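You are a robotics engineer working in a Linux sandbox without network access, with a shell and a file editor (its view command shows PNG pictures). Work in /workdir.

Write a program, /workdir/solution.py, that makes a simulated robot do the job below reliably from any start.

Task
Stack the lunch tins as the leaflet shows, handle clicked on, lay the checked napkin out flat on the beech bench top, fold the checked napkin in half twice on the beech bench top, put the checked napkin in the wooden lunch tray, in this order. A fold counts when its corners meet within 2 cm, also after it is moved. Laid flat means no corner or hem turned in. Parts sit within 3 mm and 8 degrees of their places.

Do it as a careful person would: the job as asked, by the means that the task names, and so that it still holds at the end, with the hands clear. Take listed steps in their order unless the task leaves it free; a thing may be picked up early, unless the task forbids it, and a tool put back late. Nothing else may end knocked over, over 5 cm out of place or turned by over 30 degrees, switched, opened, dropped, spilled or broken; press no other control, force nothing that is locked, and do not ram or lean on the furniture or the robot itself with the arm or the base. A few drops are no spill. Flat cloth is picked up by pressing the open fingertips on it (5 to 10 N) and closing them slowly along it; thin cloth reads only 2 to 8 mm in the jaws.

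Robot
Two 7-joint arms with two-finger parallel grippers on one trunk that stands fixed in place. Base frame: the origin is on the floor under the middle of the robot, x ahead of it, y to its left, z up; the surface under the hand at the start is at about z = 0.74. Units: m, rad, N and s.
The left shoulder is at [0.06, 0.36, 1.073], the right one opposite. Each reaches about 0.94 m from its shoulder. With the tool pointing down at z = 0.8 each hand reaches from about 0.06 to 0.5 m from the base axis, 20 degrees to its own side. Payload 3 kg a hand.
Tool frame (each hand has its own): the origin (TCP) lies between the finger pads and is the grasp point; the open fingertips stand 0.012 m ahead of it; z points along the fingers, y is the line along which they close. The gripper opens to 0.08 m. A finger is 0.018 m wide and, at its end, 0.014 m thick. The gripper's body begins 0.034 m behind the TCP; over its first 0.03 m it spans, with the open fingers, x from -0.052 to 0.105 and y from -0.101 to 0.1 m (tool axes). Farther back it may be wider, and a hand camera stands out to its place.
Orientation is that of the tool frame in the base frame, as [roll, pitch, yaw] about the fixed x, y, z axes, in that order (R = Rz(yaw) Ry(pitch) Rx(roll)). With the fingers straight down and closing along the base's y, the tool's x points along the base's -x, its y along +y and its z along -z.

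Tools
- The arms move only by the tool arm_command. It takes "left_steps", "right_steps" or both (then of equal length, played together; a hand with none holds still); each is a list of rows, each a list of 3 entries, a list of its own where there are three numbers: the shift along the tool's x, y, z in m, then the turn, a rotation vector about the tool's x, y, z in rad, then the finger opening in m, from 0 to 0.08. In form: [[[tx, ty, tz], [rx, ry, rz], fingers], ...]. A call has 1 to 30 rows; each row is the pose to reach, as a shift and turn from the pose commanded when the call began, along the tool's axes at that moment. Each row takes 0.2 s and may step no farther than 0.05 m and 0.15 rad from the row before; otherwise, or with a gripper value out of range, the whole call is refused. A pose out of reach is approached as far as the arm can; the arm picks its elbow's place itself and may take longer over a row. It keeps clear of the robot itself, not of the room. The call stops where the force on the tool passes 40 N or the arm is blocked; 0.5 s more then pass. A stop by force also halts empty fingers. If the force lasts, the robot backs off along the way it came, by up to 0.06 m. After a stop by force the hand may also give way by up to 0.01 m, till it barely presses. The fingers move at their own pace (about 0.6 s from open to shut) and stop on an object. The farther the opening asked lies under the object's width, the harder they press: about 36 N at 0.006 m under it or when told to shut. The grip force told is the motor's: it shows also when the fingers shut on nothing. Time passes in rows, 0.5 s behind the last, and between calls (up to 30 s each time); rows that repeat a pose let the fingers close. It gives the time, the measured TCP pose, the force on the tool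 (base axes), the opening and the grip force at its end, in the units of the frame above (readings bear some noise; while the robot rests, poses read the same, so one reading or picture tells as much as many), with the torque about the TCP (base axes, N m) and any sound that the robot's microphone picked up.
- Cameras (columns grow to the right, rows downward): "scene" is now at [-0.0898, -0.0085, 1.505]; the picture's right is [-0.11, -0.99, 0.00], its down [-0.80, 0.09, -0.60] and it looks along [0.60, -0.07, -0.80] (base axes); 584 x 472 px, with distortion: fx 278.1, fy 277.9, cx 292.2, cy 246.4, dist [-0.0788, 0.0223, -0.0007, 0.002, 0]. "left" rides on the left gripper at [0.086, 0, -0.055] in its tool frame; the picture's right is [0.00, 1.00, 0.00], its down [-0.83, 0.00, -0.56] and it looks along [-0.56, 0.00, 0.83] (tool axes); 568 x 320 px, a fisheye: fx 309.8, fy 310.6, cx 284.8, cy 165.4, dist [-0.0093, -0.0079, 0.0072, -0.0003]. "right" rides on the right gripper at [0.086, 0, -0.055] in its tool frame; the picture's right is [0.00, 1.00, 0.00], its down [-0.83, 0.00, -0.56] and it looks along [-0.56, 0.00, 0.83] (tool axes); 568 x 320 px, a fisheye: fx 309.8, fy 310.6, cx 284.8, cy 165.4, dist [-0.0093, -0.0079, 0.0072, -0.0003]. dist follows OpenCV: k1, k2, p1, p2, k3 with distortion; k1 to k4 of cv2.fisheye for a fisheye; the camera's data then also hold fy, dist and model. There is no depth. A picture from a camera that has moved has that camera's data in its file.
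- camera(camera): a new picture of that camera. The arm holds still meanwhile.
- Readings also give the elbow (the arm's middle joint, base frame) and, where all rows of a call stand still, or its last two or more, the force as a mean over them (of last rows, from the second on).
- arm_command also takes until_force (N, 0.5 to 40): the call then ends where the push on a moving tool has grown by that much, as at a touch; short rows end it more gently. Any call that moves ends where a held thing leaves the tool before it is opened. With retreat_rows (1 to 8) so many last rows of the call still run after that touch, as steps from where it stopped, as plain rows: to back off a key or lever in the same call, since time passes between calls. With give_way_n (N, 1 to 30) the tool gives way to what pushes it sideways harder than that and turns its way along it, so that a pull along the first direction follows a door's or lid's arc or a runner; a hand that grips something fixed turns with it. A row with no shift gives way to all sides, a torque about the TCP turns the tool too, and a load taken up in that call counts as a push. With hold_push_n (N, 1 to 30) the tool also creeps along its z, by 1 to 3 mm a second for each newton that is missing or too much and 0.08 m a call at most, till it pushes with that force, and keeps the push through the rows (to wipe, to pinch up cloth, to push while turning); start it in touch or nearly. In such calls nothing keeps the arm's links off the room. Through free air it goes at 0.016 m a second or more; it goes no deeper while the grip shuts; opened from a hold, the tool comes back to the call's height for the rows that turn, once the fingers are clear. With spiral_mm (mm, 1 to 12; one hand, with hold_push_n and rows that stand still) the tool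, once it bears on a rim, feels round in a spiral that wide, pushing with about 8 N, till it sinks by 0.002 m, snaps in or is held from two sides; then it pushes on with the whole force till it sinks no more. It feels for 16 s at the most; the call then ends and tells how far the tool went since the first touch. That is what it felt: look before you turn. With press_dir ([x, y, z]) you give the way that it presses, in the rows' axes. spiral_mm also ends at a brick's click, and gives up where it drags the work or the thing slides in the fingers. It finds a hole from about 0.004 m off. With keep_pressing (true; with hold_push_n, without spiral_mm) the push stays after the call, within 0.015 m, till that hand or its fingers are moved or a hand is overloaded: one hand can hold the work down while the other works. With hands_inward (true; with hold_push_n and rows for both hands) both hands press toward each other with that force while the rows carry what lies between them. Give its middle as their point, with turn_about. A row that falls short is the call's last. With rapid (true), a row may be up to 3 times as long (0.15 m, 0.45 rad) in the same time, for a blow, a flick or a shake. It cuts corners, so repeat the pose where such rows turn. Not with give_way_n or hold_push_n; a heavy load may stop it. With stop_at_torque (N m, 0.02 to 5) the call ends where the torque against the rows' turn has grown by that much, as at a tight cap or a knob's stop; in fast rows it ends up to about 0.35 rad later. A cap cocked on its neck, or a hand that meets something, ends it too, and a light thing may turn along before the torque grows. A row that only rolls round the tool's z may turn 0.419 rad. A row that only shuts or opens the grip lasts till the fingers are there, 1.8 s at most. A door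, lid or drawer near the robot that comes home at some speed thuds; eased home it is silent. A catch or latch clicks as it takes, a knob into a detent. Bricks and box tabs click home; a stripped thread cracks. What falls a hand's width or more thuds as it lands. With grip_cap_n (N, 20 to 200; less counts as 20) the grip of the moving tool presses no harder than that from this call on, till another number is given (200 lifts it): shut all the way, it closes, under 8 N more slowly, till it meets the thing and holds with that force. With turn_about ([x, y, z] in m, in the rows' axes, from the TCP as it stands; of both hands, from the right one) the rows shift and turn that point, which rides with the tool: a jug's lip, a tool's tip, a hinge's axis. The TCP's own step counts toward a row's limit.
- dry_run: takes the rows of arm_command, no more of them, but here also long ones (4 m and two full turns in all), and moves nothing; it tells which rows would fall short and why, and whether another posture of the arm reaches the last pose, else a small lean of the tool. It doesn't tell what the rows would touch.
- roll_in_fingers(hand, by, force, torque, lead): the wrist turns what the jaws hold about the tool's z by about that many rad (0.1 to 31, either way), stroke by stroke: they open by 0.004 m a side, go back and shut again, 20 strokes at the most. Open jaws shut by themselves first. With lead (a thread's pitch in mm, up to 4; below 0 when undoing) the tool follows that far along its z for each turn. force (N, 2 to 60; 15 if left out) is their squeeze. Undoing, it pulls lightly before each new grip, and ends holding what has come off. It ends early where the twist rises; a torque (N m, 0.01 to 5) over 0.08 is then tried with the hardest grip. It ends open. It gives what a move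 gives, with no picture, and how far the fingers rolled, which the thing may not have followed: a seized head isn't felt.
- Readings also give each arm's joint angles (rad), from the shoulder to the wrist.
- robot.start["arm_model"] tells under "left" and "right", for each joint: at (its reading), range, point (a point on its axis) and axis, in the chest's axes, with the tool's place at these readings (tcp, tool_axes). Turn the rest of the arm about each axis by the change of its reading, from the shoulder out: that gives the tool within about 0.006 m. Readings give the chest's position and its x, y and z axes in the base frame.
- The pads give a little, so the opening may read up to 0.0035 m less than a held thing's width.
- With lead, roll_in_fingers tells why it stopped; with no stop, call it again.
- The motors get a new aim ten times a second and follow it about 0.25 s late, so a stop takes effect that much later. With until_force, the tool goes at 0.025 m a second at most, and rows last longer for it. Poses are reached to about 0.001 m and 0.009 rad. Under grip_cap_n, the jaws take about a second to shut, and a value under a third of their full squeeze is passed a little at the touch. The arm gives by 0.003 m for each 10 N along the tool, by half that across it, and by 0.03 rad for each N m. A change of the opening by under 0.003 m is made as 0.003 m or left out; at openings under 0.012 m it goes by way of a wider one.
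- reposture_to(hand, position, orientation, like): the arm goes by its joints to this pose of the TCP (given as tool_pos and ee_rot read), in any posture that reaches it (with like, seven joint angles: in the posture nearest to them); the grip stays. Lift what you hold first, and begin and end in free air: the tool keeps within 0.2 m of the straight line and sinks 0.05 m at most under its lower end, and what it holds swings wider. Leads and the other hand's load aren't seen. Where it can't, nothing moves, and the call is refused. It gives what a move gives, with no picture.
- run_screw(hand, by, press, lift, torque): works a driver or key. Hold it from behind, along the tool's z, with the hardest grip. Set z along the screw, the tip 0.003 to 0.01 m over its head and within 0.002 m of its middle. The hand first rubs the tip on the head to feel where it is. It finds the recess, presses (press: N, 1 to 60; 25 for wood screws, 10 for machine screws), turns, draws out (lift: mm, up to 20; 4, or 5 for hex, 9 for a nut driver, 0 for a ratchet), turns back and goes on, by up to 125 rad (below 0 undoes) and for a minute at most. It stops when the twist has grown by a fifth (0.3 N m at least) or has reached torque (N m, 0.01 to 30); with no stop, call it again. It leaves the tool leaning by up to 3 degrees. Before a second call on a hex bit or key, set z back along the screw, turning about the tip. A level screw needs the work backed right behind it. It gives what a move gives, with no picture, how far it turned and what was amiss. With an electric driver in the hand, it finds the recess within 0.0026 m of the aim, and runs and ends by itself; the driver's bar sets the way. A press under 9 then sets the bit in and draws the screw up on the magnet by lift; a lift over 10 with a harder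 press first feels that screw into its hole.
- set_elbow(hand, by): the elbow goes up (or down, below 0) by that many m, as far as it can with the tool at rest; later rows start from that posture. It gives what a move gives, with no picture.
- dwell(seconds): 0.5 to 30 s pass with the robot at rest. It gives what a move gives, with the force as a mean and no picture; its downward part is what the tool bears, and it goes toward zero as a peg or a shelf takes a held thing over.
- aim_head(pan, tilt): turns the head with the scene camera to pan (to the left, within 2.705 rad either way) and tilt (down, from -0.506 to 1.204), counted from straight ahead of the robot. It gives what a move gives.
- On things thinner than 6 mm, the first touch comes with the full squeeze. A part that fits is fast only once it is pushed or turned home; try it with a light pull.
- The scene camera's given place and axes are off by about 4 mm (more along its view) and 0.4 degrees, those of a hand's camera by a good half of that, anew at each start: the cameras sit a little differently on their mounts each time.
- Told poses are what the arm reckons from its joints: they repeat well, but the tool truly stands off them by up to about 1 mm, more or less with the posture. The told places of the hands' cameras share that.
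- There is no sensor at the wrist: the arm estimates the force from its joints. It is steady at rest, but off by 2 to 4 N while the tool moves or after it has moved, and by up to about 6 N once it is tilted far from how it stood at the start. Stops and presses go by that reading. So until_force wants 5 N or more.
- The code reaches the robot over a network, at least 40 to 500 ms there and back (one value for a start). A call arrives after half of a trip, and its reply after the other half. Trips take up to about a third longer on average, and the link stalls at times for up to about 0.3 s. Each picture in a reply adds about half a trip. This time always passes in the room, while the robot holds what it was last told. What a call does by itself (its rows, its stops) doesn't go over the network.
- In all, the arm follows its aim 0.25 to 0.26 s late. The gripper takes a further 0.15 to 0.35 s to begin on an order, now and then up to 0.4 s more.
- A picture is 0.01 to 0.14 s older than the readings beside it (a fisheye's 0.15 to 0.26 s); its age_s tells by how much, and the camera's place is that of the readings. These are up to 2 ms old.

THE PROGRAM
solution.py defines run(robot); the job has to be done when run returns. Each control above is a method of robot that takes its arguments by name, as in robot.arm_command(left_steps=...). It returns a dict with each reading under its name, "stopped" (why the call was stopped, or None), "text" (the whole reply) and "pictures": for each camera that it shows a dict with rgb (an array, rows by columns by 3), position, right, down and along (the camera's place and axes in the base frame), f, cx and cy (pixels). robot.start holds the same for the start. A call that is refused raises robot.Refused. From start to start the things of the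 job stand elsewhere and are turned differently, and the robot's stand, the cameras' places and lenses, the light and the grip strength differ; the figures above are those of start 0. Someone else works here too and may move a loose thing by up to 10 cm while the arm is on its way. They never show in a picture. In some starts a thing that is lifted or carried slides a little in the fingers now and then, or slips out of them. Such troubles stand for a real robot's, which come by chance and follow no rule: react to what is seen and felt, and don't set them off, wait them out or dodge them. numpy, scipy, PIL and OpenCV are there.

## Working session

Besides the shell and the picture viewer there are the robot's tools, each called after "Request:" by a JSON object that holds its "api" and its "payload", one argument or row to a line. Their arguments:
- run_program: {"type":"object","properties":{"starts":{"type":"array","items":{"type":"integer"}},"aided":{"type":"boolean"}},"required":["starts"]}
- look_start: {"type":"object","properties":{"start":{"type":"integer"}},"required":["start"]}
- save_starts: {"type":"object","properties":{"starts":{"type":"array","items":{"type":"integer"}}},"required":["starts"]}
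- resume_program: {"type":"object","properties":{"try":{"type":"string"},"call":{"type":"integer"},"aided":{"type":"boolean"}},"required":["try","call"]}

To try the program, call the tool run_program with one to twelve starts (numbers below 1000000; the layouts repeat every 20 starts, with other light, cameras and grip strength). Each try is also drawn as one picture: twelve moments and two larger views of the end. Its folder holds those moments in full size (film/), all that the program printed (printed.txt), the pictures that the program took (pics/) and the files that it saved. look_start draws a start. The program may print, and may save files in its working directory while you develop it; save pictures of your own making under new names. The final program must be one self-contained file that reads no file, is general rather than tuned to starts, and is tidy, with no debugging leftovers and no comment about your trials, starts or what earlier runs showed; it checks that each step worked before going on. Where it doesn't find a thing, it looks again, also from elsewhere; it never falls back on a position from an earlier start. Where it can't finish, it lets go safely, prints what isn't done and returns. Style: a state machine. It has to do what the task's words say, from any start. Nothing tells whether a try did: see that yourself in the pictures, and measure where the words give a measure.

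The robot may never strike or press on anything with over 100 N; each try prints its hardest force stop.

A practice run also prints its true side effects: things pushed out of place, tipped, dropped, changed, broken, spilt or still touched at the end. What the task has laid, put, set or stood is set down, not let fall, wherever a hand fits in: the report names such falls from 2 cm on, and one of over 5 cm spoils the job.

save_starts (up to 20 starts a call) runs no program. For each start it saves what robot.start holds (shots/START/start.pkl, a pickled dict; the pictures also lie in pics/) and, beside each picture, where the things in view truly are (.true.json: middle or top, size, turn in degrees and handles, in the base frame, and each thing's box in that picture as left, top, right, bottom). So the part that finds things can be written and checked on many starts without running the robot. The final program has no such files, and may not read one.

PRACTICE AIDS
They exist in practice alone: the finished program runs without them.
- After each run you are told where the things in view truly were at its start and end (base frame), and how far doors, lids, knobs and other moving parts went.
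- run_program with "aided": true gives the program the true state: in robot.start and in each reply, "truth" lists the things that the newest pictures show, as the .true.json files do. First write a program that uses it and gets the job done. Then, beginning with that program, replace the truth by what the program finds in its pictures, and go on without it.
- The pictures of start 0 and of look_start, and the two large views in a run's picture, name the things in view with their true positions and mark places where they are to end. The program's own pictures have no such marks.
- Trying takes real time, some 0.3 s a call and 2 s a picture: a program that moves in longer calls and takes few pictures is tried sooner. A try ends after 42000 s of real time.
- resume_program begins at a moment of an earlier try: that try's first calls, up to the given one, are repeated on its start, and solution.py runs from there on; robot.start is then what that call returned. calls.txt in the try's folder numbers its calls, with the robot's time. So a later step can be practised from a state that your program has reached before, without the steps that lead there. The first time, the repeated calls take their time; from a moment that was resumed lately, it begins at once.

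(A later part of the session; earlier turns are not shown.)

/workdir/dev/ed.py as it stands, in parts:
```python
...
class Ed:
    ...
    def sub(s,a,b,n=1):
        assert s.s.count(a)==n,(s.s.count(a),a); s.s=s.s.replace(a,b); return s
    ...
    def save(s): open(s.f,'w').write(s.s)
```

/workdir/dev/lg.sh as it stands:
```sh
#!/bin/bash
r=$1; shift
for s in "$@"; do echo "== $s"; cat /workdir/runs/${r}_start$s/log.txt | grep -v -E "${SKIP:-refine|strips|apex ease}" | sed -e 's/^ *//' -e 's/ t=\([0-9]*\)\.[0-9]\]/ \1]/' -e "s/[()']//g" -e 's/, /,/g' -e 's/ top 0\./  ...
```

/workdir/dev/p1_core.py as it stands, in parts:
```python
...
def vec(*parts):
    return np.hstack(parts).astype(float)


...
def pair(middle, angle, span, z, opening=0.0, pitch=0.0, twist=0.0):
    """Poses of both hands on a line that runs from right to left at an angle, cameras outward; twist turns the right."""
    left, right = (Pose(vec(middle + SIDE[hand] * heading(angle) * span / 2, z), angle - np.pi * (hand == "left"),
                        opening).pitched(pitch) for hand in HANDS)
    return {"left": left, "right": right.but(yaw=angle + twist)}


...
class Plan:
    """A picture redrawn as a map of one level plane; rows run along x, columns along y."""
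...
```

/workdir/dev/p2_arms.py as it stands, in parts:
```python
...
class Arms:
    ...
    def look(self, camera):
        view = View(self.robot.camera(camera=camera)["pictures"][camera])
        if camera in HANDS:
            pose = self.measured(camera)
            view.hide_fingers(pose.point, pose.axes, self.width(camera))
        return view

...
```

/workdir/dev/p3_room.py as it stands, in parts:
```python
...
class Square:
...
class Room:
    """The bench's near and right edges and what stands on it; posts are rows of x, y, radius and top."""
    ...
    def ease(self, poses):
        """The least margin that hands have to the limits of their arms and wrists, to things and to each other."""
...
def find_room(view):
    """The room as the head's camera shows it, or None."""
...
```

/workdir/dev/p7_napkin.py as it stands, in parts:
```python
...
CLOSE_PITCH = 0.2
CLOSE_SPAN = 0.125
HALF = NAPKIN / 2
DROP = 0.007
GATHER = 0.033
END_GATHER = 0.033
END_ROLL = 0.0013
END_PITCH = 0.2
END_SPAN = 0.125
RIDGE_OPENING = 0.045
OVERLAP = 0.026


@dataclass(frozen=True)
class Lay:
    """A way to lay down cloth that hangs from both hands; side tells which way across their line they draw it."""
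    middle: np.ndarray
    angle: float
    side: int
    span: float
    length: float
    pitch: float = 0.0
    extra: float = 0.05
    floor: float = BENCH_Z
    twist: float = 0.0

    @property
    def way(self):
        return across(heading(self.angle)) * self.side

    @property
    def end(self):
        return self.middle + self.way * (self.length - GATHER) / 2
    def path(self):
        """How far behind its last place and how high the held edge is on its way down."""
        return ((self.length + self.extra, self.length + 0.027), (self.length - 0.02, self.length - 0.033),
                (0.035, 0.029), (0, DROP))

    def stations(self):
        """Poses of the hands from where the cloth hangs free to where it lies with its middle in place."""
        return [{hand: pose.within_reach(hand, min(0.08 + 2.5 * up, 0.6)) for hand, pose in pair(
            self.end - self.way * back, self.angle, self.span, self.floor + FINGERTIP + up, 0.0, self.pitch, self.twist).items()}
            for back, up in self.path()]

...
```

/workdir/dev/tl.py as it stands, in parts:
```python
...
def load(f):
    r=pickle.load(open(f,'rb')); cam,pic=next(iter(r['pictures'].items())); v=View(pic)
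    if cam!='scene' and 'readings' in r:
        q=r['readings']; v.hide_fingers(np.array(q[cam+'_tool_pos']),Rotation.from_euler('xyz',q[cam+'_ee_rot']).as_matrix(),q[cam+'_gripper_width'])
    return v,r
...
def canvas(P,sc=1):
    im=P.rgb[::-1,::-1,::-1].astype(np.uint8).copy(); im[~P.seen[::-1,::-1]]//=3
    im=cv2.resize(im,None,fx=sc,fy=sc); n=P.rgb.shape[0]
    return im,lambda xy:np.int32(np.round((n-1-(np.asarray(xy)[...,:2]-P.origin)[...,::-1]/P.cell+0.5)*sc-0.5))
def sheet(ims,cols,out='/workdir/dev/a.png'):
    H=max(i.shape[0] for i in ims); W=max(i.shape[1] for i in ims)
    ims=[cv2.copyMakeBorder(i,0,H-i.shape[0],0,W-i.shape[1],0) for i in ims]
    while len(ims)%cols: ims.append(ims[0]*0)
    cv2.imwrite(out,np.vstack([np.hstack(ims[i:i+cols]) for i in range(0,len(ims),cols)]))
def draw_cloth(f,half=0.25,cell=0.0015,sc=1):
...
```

```bash
cd /workdir/dev; cat > t_pair.py <<'E'
from tl import *
room=Room(0.2,-0.8,Square(vec(5,5),0,.1),Square(vec(5,-5),0,.1),np.array([[5,5,.01,.8]]))
for span,pitch in ((0.125,0.2),(0.14,0.1),(0.14,0.2),(0.14,0.3),(0.155,0.2)):
    print('span',span,'pitch',pitch)
    for x in (0.42,0.48,0.55,0.62):
        row=[]
        for y in (0.05,-0.05,-0.15,-0.25):
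            ok=[a for a in range(-20,200,5) if room.ease(pair(vec(x,y),np.radians(a),span,0.7525,0.05,pitch))>0]
            row.append('%4d..%4d'%(min(ok),max(ok)) if ok else '    --    ')
        print('  x',x,' | '.join(row))
E
python3 t_pair.py; cat t_mock.py
```

```text
span 0.125 pitch 0.2
  x 0.42   25.. 165 |   15.. 155 |   60.. 145 |   80.. 130
  x 0.48   25.. 160 |   20.. 155 |   10.. 140 |   10.. 130
  x 0.55   30.. 160 |   20.. 150 |   15.. 140 |   40.. 130
  x 0.62   35.. 155 |   25.. 145 |   35.. 140 |   70.. 130
span 0.14 pitch 0.1
  x 0.42   35.. 155 |   25.. 145 |   55.. 130 |   80.. 115
  x 0.48   40.. 150 |   30.. 140 |   25.. 130 |   20.. 115
  x 0.55   45.. 145 |   35.. 135 |   30.. 125 |   40.. 115
  x 0.62   45.. 140 |   40.. 135 |   35.. 125 |   75.. 115
span 0.14 pitch 0.2
  x 0.42   20.. 170 |   10.. 160 |   70.. 150 |   80.. 135
  x 0.48   25.. 165 |   15.. 155 |    5.. 145 |   35.. 135
  x 0.55   25.. 160 |   20.. 155 |   10.. 145 |   40.. 135
  x 0.62   30.. 160 |   20.. 150 |   40.. 145 |   70.. 135
span 0.14 pitch 0.3
  x 0.42   10.. 180 |    0.. 170 |   75.. 160 |   80.. 145
  x 0.48   15.. 175 |    5.. 165 |    0.. 155 |   45.. 145
  x 0.55   15.. 170 |   10.. 165 |   10.. 155 |   45.. 140
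  x 0.62   20.. 165 |   15.. 160 |   40.. 150 |   70.. 140
span 0.155 pitch 0.2
  x 0.42   15.. 175 |    5.. 165 |   70.. 155 |   80.. 140
  x 0.48   20.. 170 |   10.. 160 |    5.. 150 |   40.. 135
  x 0.55   20.. 165 |   15.. 160 |    5.. 150 |   40.. 135
  x 0.62   25.. 165 |   15.. 155 |   40.. 145 |   70.. 135
from tl import *
import tl,time
def log(*a): print(*[np.round(x,3).tolist() if isinstance(x,(np.ndarray,float)) else x for x in a]) if VERB else 0
tl.log=log; VERB=len(sys.argv)>2
class Robot:
    class Refused(Exception): pass
    def __init__(s,start): s.start=start; s.r=dict(start); s.t=0
    def arm_command(s,left_steps=None,right_steps=None,**k):
        for h,st in (('left',left_steps),('right',right_steps)):
            if not st: continue
            assert len(st)<=30
            p=np.array([[0,0,0]]+[q[0] for q in st]); R=Rotation.from_rotvec([[0,0,0]]+[q[1] for q in st])
            assert np.linalg.norm(np.diff(p,axis=0),axis=1).max()<=0.0501,(h,np.linalg.norm(np.diff(p,axis=0),axis=1).max())
            assert (R[:-1].inv()*R[1:]).magnitude().max()<=0.1501; assert all(0<=q[2]<=0.08 for q in st)
            A=Rotation.from_euler('xyz',s.r[h+'_ee_rot']); s.r[h+'_tool_pos']=s.r[h+'_tool_pos']+A.apply(p[-1]); s.r[h+'_ee_rot']=(A*R[-1]).as_euler('xyz'); s.r[h+'_gripper_width']=max(st[-1][2],0.0026)
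            n=len(st)
        assert not(left_steps and right_steps) or len(left_steps)==len(right_steps)
        s.t+=n*.2+.6; s.r.update(stopped=None,text='',t=s.t); return dict(s.r)
class FV:
    clear=None
    def __init__(s,st): s.st=st
    def sample(s,p,image=0):
        if image is None: return np.ones(p.shape[:2])
        c,a,L,W=s.st; u=(p[...,:2]-c)@heading(a)+L/2; v=(p[...,:2]-c)@across(heading(a))+W/2
        k=(u//CHECK%2+v//CHECK%2).astype(int); col=np.array([[235,232,228],[220,165,160],[170,30,35]])[k]
        return np.where(((u>0)&(u<L)&(v>0)&(v<W))[...,None],col,[215,175,115])
class N(Napkin):
    def glance(s,hand,at,half,cell=0.0012): return Cloth(Plan(FV(s.st),at,half,0.742,cell))
    def draw_out(s,t):
        near,way=super().draw_out(t); s.st=(near+way*0.2,bearing(way)+np.pi/4,.352,.352); return near,way
    def onto_lower_half(s,lay):
        s.st=(lay.middle+0.005,lay.angle+.03,.176,.176); return super().onto_lower_half(lay)
    def lay(s,lay,hands=HANDS):
        super().lay(lay,hands); L=lay.length
        s.st=(lay.middle,lay.angle,.352,.352) if L>.3 else (lay.middle+lay.way*.05,lay.angle+np.pi/4,.33,.33) if L>.2 else (lay.middle,lay.angle,.352,.176) if L>.15 else (lay.middle,lay.angle,.176,.176)
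for n in map(int,sys.argv[1].split(',')):
    st=pickle.load(open('../shots/%d/start.pkl'%n,'rb')); rb=Robot(st); arms=Arms(rb); t0=time.time()
    room=find_room(View(st['pictures']['scene'])); T={t['name']:t for t in __import__('json').load(open(glob.glob('../shots/%d/pics/*scene*.true.json'%n)[0]))['things']}
    c=T['green lunch carrier']; b=upright(c['centre'][:2],.752,np.radians(c['yaw']))
    room.posts=np.vstack([room.posts]+[vec(e[:2],.008,.914) for e in b.place(RODS)]+[vec(b.point[:2],.048,.917)])
    step_aside(arms); k=N(arms,room); room.tray=Tray(arms,room).parking; k.st=(k.site,.3,.15,.2)
    try:
        cl=k.flatten(); a=rb.t; k.lay_again(cl); cl=k.look(); k.fold_once(cl); k.fold_twice(); room.tray=k.berth; k.put_in_tray(); k.let_go()
        print(n,'ok',round(a),round(rb.t),'cpu',round(time.time()-t0))
    except Trouble as e: import traceback; print(n,e,[f.name for f in traceback.extract_tb(e.__traceback__)])
```

```bash
cd /workdir
SKIP="flat\?|plan" W=135 dev/lg.sh 028 11 | head -34; sed -n '41,44p' runs/028_start11/calls.txt | cut -c1-400
```

```text
== 11
variant 0.007 0.033 0.2
## look_round 0.0
## stack_tins 3.9
survey 0 [378.1032,250.9701,751.087] 87.3859
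berth [0.44,-0.385] 0.0 0.02
## park_tray 17.7
[10 23] locate open 0.20 ^825 [[524,-99,0],[477,-206,0],[551,-85,45],[416,56,27]]
tray [0.441,-0.4059,0.7599] 15.35 0.5476
## flatten 36.0
[18 40] flatten open 0.20 ^825 [[524,-99,0],[477,-206,0],[551,-85,45],[416,56,27]]
[20 44] close_look open 0.20 ^825 [[524,-99,0],[477,-206,0],[551,-85,45],[416,56,27]]
[24 t=52] press [r,0.0,14.0,7]
[32 t=66] press [r,2.0,13.3,7]
[36 76] far_end open 0.40 ^884 [[621,-362,0],[638,-482,143],[583,-338,0],[486,-96,20]]
span 0.3988
[40 t=86] press [l,2.0,13.6,7]
[43 95] stopped in row 10 right hand: the force on the tool passed its limit at 137 N the readi
TROUBLE stopped in row 10 right hand: the force on the tool passed its limit at 137 N the readings are fr []
## park_tray 100.8
## flatten 103.8
[49 108] flatten open 0.34 ^797 [[545,-175,0],[550,-386,0],[509,-148,0],[607,52,1]]
[51 112] close_look open 0.34 ^797 [[545,-175,0],[550,-386,0],[509,-148,0],[607,52,1]]
[55 t=121] press [r,0.0,14.0,9]
[63 t=134] press [r,2.3,13.5,6]
[67 145] far_end open 0.42 ^871 [[572,-252,8],[644,-495,121],[578,-321,0],[425,-105,5]]
span 0.4196
[71 t=156] press [l,2.3,13.4,9]
[74 165] stopped in row 11 right hand: the force on the tool passed its limit at 95 N the readin
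TROUBLE stopped in row 11 right hand: the force on the tool passed its limit at 95 N the readings are fro []
## park_tray 171.2
## flatten 174.4
[80 178] flatten open 0.43 ^787 [[536,-175,0],[531,-394,2],[513,-144,0],[574,58,0]]
[82 182] close_look open 0.43 ^787 [[536,-175,0],[531,-394,2],[513,-144,0],[574,58,0]]
41 87.1 s arm_command
42 92.6 s arm_command
43 95.1 s arm_command
44 97.9 s arm_command
```

```bash
cd /workdir; for s in 8 16 18; do SKIP="plan|press|close_look|far_end|apex|span" W=135 dev/lg.sh 028 $s | head -20; done
```

```text
== 8
variant 0.007 0.045 0.2
## look_round 0.0
## stack_tins 5.0
survey 0 [478.3146,196.0958,753.7861] 84.13
berth [0.47,-0.385] 0.0 0.0226
## park_tray 22.1
[10 28] locate open 0.20 ^825 [[624,-149,0],[577,-256,0],[651,-135,45],[516,6,27]]
tray [0.4983,-0.4734,0.7596] -0.6542 0.5311
## flatten 42.2
[18 46] flatten open 0.20 ^825 [[624,-149,0],[577,-256,0],[651,-135,45],[516,6,27]]
flat? 0.1986 0.0 0.352 0
[50 125] flatten open 0.93 ^758 [[748,-333,0],[416,-320,0],[405,6,7],[753,19,7]]
flat? 0.9485 0.0537 0.0092 4
[61 150] stopped in row 2 left hand: the held thing left the tool; the commanded pose is now the 
[66 159] flatten open 0.94 ^758 [[722,-344,4],[413,-332,0],[418,13,10],[763,-4,13]]
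flat? 0.9424 0.0491 0.0116 3
[84 200] flatten open 0.96 ^754 [[757,-319,5],[418,-343,0],[396,-5,0],[726,28,13]]
flat? 0.9778 0.7931 0.0143 4
[101 242] flatten open 0.93 ^759 [[776,-314,3],[459,-309,0],[424,4,0],[776,29,1]]
== 16
variant 0.007 0.045 0.08
## look_round 0.0
## stack_tins 3.5
survey 0 [473.0043,164.8345,753.5847] -90.0313
berth [0.515,-0.265] 0.0 0.0202
## park_tray 17.5
[10 23] locate open 0.18 ^829 [[625,-138,0],[563,-227,2],[643,-166,5],[608,7,0]]
tray [0.525,-0.3918,0.7642] 25.4514 0.5403
## flatten 36.0
[18 40] flatten open 0.18 ^829 [[625,-139,0],[559,-226,0],[643,-166,4],[608,7,0]]
flat? 0.1816 0.0 0.352 0
[51 111] flatten open 0.90 ^767 [[397,-61,0],[431,-409,0],[709,-325,6],[728,-27,0]]
flat? 0.9299 0.0773 0.024 2
[58 121] stopped in row 5 right hand: the force on the tool passed its limit at 49 N the reading
[69 148] flatten open 0.95 ^762 [[423,-60,0],[417,-388,0],[761,-348,0],[704,4,0]]
flat? 0.9712 0.1062 0.0145 4
[86 184] flatten open 0.98 ^752 [[417,-41,0],[431,-387,4],[776,-371,3],[758,-28,0]]
[88 186] flatten open 0.98 ^752 [[417,-41,0],[431,-387,4],[776,-371,3],[758,-28,0]]
[90 187] flatten open 0.98 ^752 [[417,-41,0],[431,-387,4],[776,-371,3],[758,-28,0]]
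== 18
variant 0.018 0.045 0.2
## look_round 0.0
## stack_tins 4.2
survey 0 [375.5781,130.8662,746.4612] 80.9557
berth [0.44,-0.385] 0.0 0.02
## park_tray 18.6
[10 24] locate open 0.20 ^825 [[524,-199,0],[477,-306,0],[551,-185,45],[416,-44,27]]
tray [0.3852,-0.5389,0.7625] -4.2222 0.5328
## flatten 36.6
[18 40] flatten open 0.20 ^825 [[524,-199,0],[477,-306,0],[551,-185,45],[416,-44,27]]
flat? 0.1948 0.0 0.352 0
[50 111] flatten open 0.98 ^752 [[768,-429,0],[427,-472,0],[386,-131,0],[701,-125,0]]
flat? 0.9851 0.8025 0.0257 2
[67 149] flatten open 0.97 ^754 [[760,-430,0],[421,-479,1],[372,-143,0],[697,-112,0]]
flat? 0.9863 0.8094 0.0211 2
[84 186] flatten open 0.98 ^754 [[758,-416,0],[424,-465,0],[365,-134,0],[697,-98,0]]
flat? 0.9902 0.7233 0.0183 2
[101 224] flatten open 0.98 ^754 [[761,-415,0],[428,-463,0],[372,-128,0],[702,-96,0]]
flat? 0.9993 0.9336 0.0172 2
```

```bash
cd /workdir/dev; python3 - <<'E'
from tl import *
R='/workdir/runs/028_start'
fs=[R+'18/050_flatten.pkl',R+'18/101_flatten.pkl',R+'16/086_flatten.pkl',R+'8/101_flatten.pkl',R+'8/050_flatten.pkl',R+'8/084_flatten.pkl']
sheet([draw_cloth(f,0.3,0.0015) for f in fs],3)
E
ls ../runs/028_start11/film; grep -n "plan" ../runs/028_start11/log.txt | head -3
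```

```text
00_0s.png
01_23s.png
02_40s.png
03_66s.png
04_86s.png
05_104s.png
06_128s.png
07_151s.png
08_183s.png
09_237s.png
10_289s.png
11_334s.png
18:  plan [0.491, -0.204] 85.7296 -1 0.0095
31:  plan [0.491, -0.204] 85.7296 -1 0.0071
43:  plan [0.491, -0.204] 85.7296 -1 0.0071
```

View /workdir/dev/a.png

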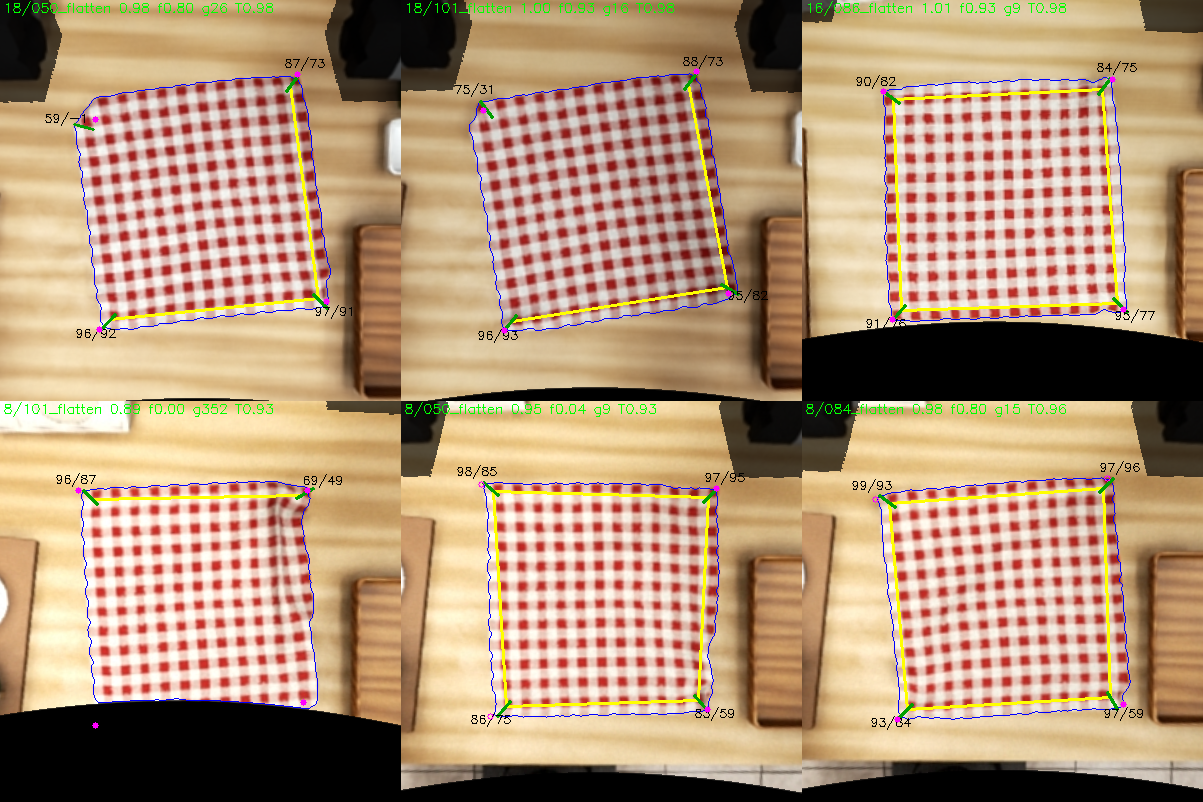

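```bash
cd /workdir/dev
python3 - <<'E'
from tl import *
import json
R='/workdir/runs/028_start'
v,r=load(R+'11/003_run.pkl'); room=find_room(v)
for t in r['truth']:
    if any(k in t['name'] for k in('dish','soap','tray','leaf')): print(t['name'],t['centre'],t.get('size'),t.get('top_z'))
P=Plan(v,(0.6,-0.2),0.55,0.74,0.002); im,px=canvas(P)
for p in room.posts: cv2.circle(im,px(p[:2]),9,(0,0,255) if p[3]>0.8 else (0,255,0))
lay=Lay(vec(.491,-.204),np.radians(85.7),-1,0.409,0.235,CLOSE_PITCH,twist=0.0)
for s in lay.stations():
    for h,p in s.items(): cv2.circle(im,px(p.point),4,(255,0,0),-1); print(h,p.point.round(3),np.round(p.lean,2))
a=cv2.imread(R+'11/film/04_86s.png'); b=cv2.imread(R+'11/film/07_151s.png'); print(a.shape)
sheet([im,cv2.resize(b,None,fx=551/b.shape[0],fy=551/b.shape[0])],2)
E
grep -h -i "side eff\|pushed\|tipped\|touch" ../runs/028_start11/printed.txt | head
```

```text
Traceback (most recent call last):
  File "<stdin>", line 6, in <module>
KeyError: 'centre'
```

View /workdir/dev/a.png

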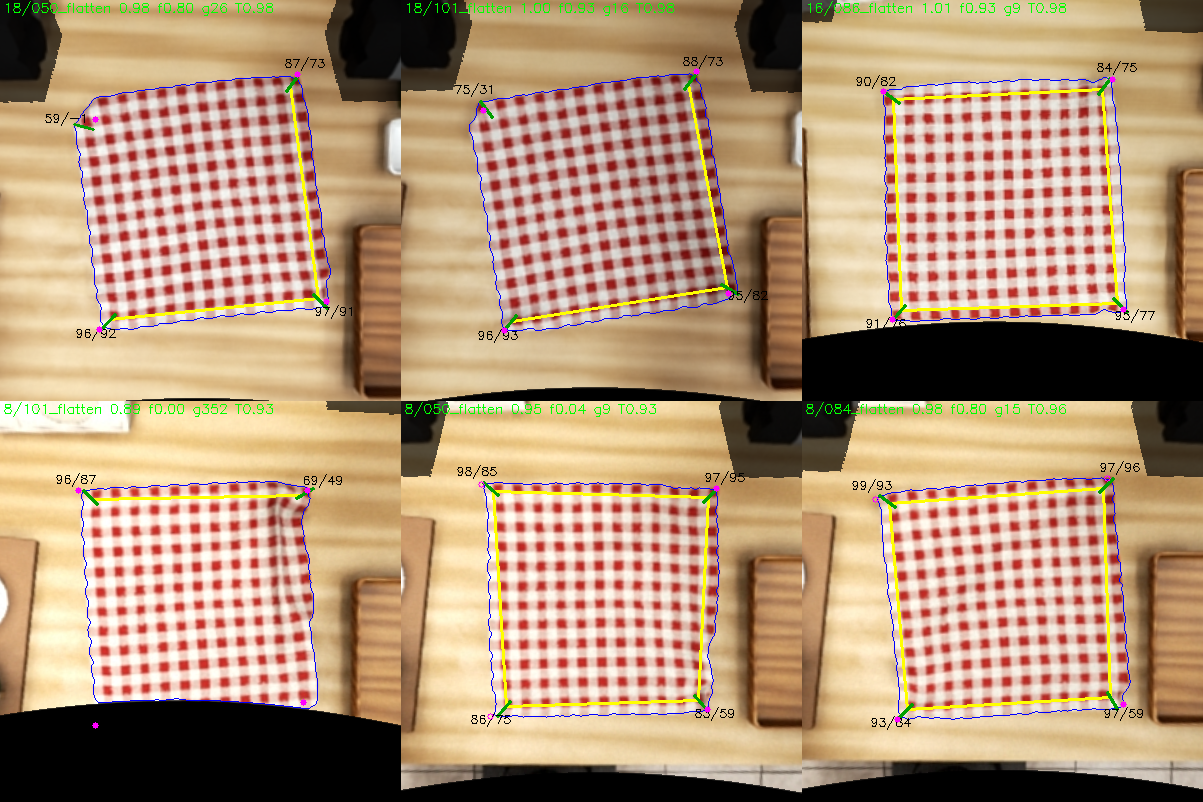

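```bash
cd /workdir/dev; python3 - <<'E'
from tl import *
R='/workdir/runs/028_start'
v,r=load(R+'11/003_run.pkl'); room=find_room(v)
for t in r['truth']:
    if any(k in t['name'] for k in('dish','soap','tray','leaf')): print(t['name'],t.get('centre'),t.get('size'),t.get('foot_top_z'))
P=Plan(v,(0.6,-0.2),0.55,0.74,0.002); im,px=canvas(P)
for p in room.posts: cv2.circle(im,px(p[:2]),9,(0,0,255) if p[3]>0.8 else (0,255,0))
lay=Lay(vec(.491,-.204),np.radians(85.7),-1,0.409,0.235,CLOSE_PITCH,twist=0.0)
for s in lay.stations():
    for h,p in s.items(): cv2.circle(im,px(p.point),4,(255,0,0),-1)
    print(p.point.round(3),np.round(p.lean,2))
b=cv2.imread(R+'11/film/07_151s.png'); print(b.shape)
sheet([im,cv2.resize(b,None,fx=551/b.shape[0],fy=551/b.shape[0])],2)
E
```

```text
lunch tray None [0.24, 0.24] None
wooden lunch tray [0.439, -0.404, 0.755] [0.25, 0.25, 0.03] [0.74, 0.77]
[ 0.292 -0.394  1.014] [0.26 0.38]
[ 0.362 -0.399  0.954] [0.23 0.2 ]
[ 0.541 -0.413  0.782] [ 0.2  -0.01]
[ 0.576 -0.415  0.76 ] [ 0.2  -0.01]
(400, 640, 3)
```

View /workdir/dev/a.png

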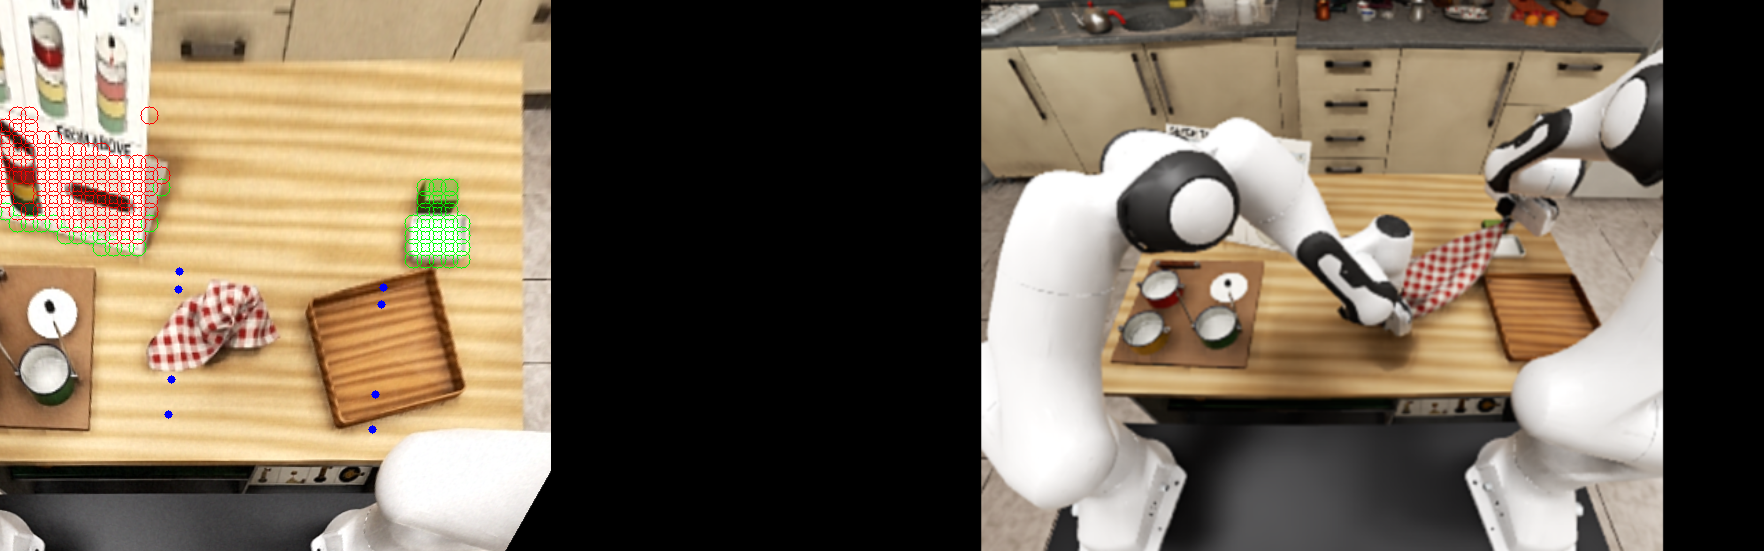

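```bash
cd /workdir/dev; cp p7_napkin.py old_p7_v3.py; cat ed.py; python3 - <<'E'
from ed import Ed
e=Ed('p7_napkin.py')
e.sub('''DROP = 0.007
GATHER = 0.033
END_GATHER = 0.033
END_ROLL = 0.0013
END_PITCH = 0.2
END_SPAN = 0.125
RIDGE_OPENING = 0.045
OVERLAP = 0.026
''','''GATHER = 0.033
PACKET_GATHER = 0.037
PACKET_ROLL = 0.0018
RIDGE_OPENING = 0.045
STAGGER = 0.0
HEM_MARGIN = 0.025
RIDGE2 = 0.06
RIDGE2_FORCE = 8
''')
e.sub('CLOSE_SPAN = 0.125','CLOSE_SPAN = 0.13')
e.sub('''    extra: float = 0.05
''','''    extra: float = 0.05
    drop: float = 0.007
''')
e.sub('''(0.035, 0.029), (0, DROP))''','''(0.035, 0.022 + self.drop), (0, self.drop))''')
s=e.text if hasattr(e,'text') else None
e.save()
E
```

```text
import re
class Ed:
    def __init__(s,f): s.f='/workdir/dev/'+f; s.s=open(s.f).read()
    def sub(s,a,b,n=1):
        assert s.s.count(a)==n,(s.s.count(a),a); s.s=s.s.replace(a,b); return s
    def method(s,name,new):
        m=re.search(r'(    @(staticmethod|property)\n)?    def %s\(.*?(?=\n    (def |@|# ---)|\n\n(def |class |# ---|@)|\Z)'%name,s.s,re.S)
        s.s=s.s[:m.start()]+(new.strip('\n')+'\n' if new else '')+s.s[m.end()+(not new):]; return s
    def func(s,name,new):
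        m=re.search(r'^def %s\(.*?(?=\n\n(def |class |# ---|@)|\Z)'%name,s.s,re.S|re.M)
        s.s=s.s[:m.start()]+new.strip('\n')+'\n'+s.s[m.end():]; return s
    def save(s): open(s.f,'w').write(s.s)
```

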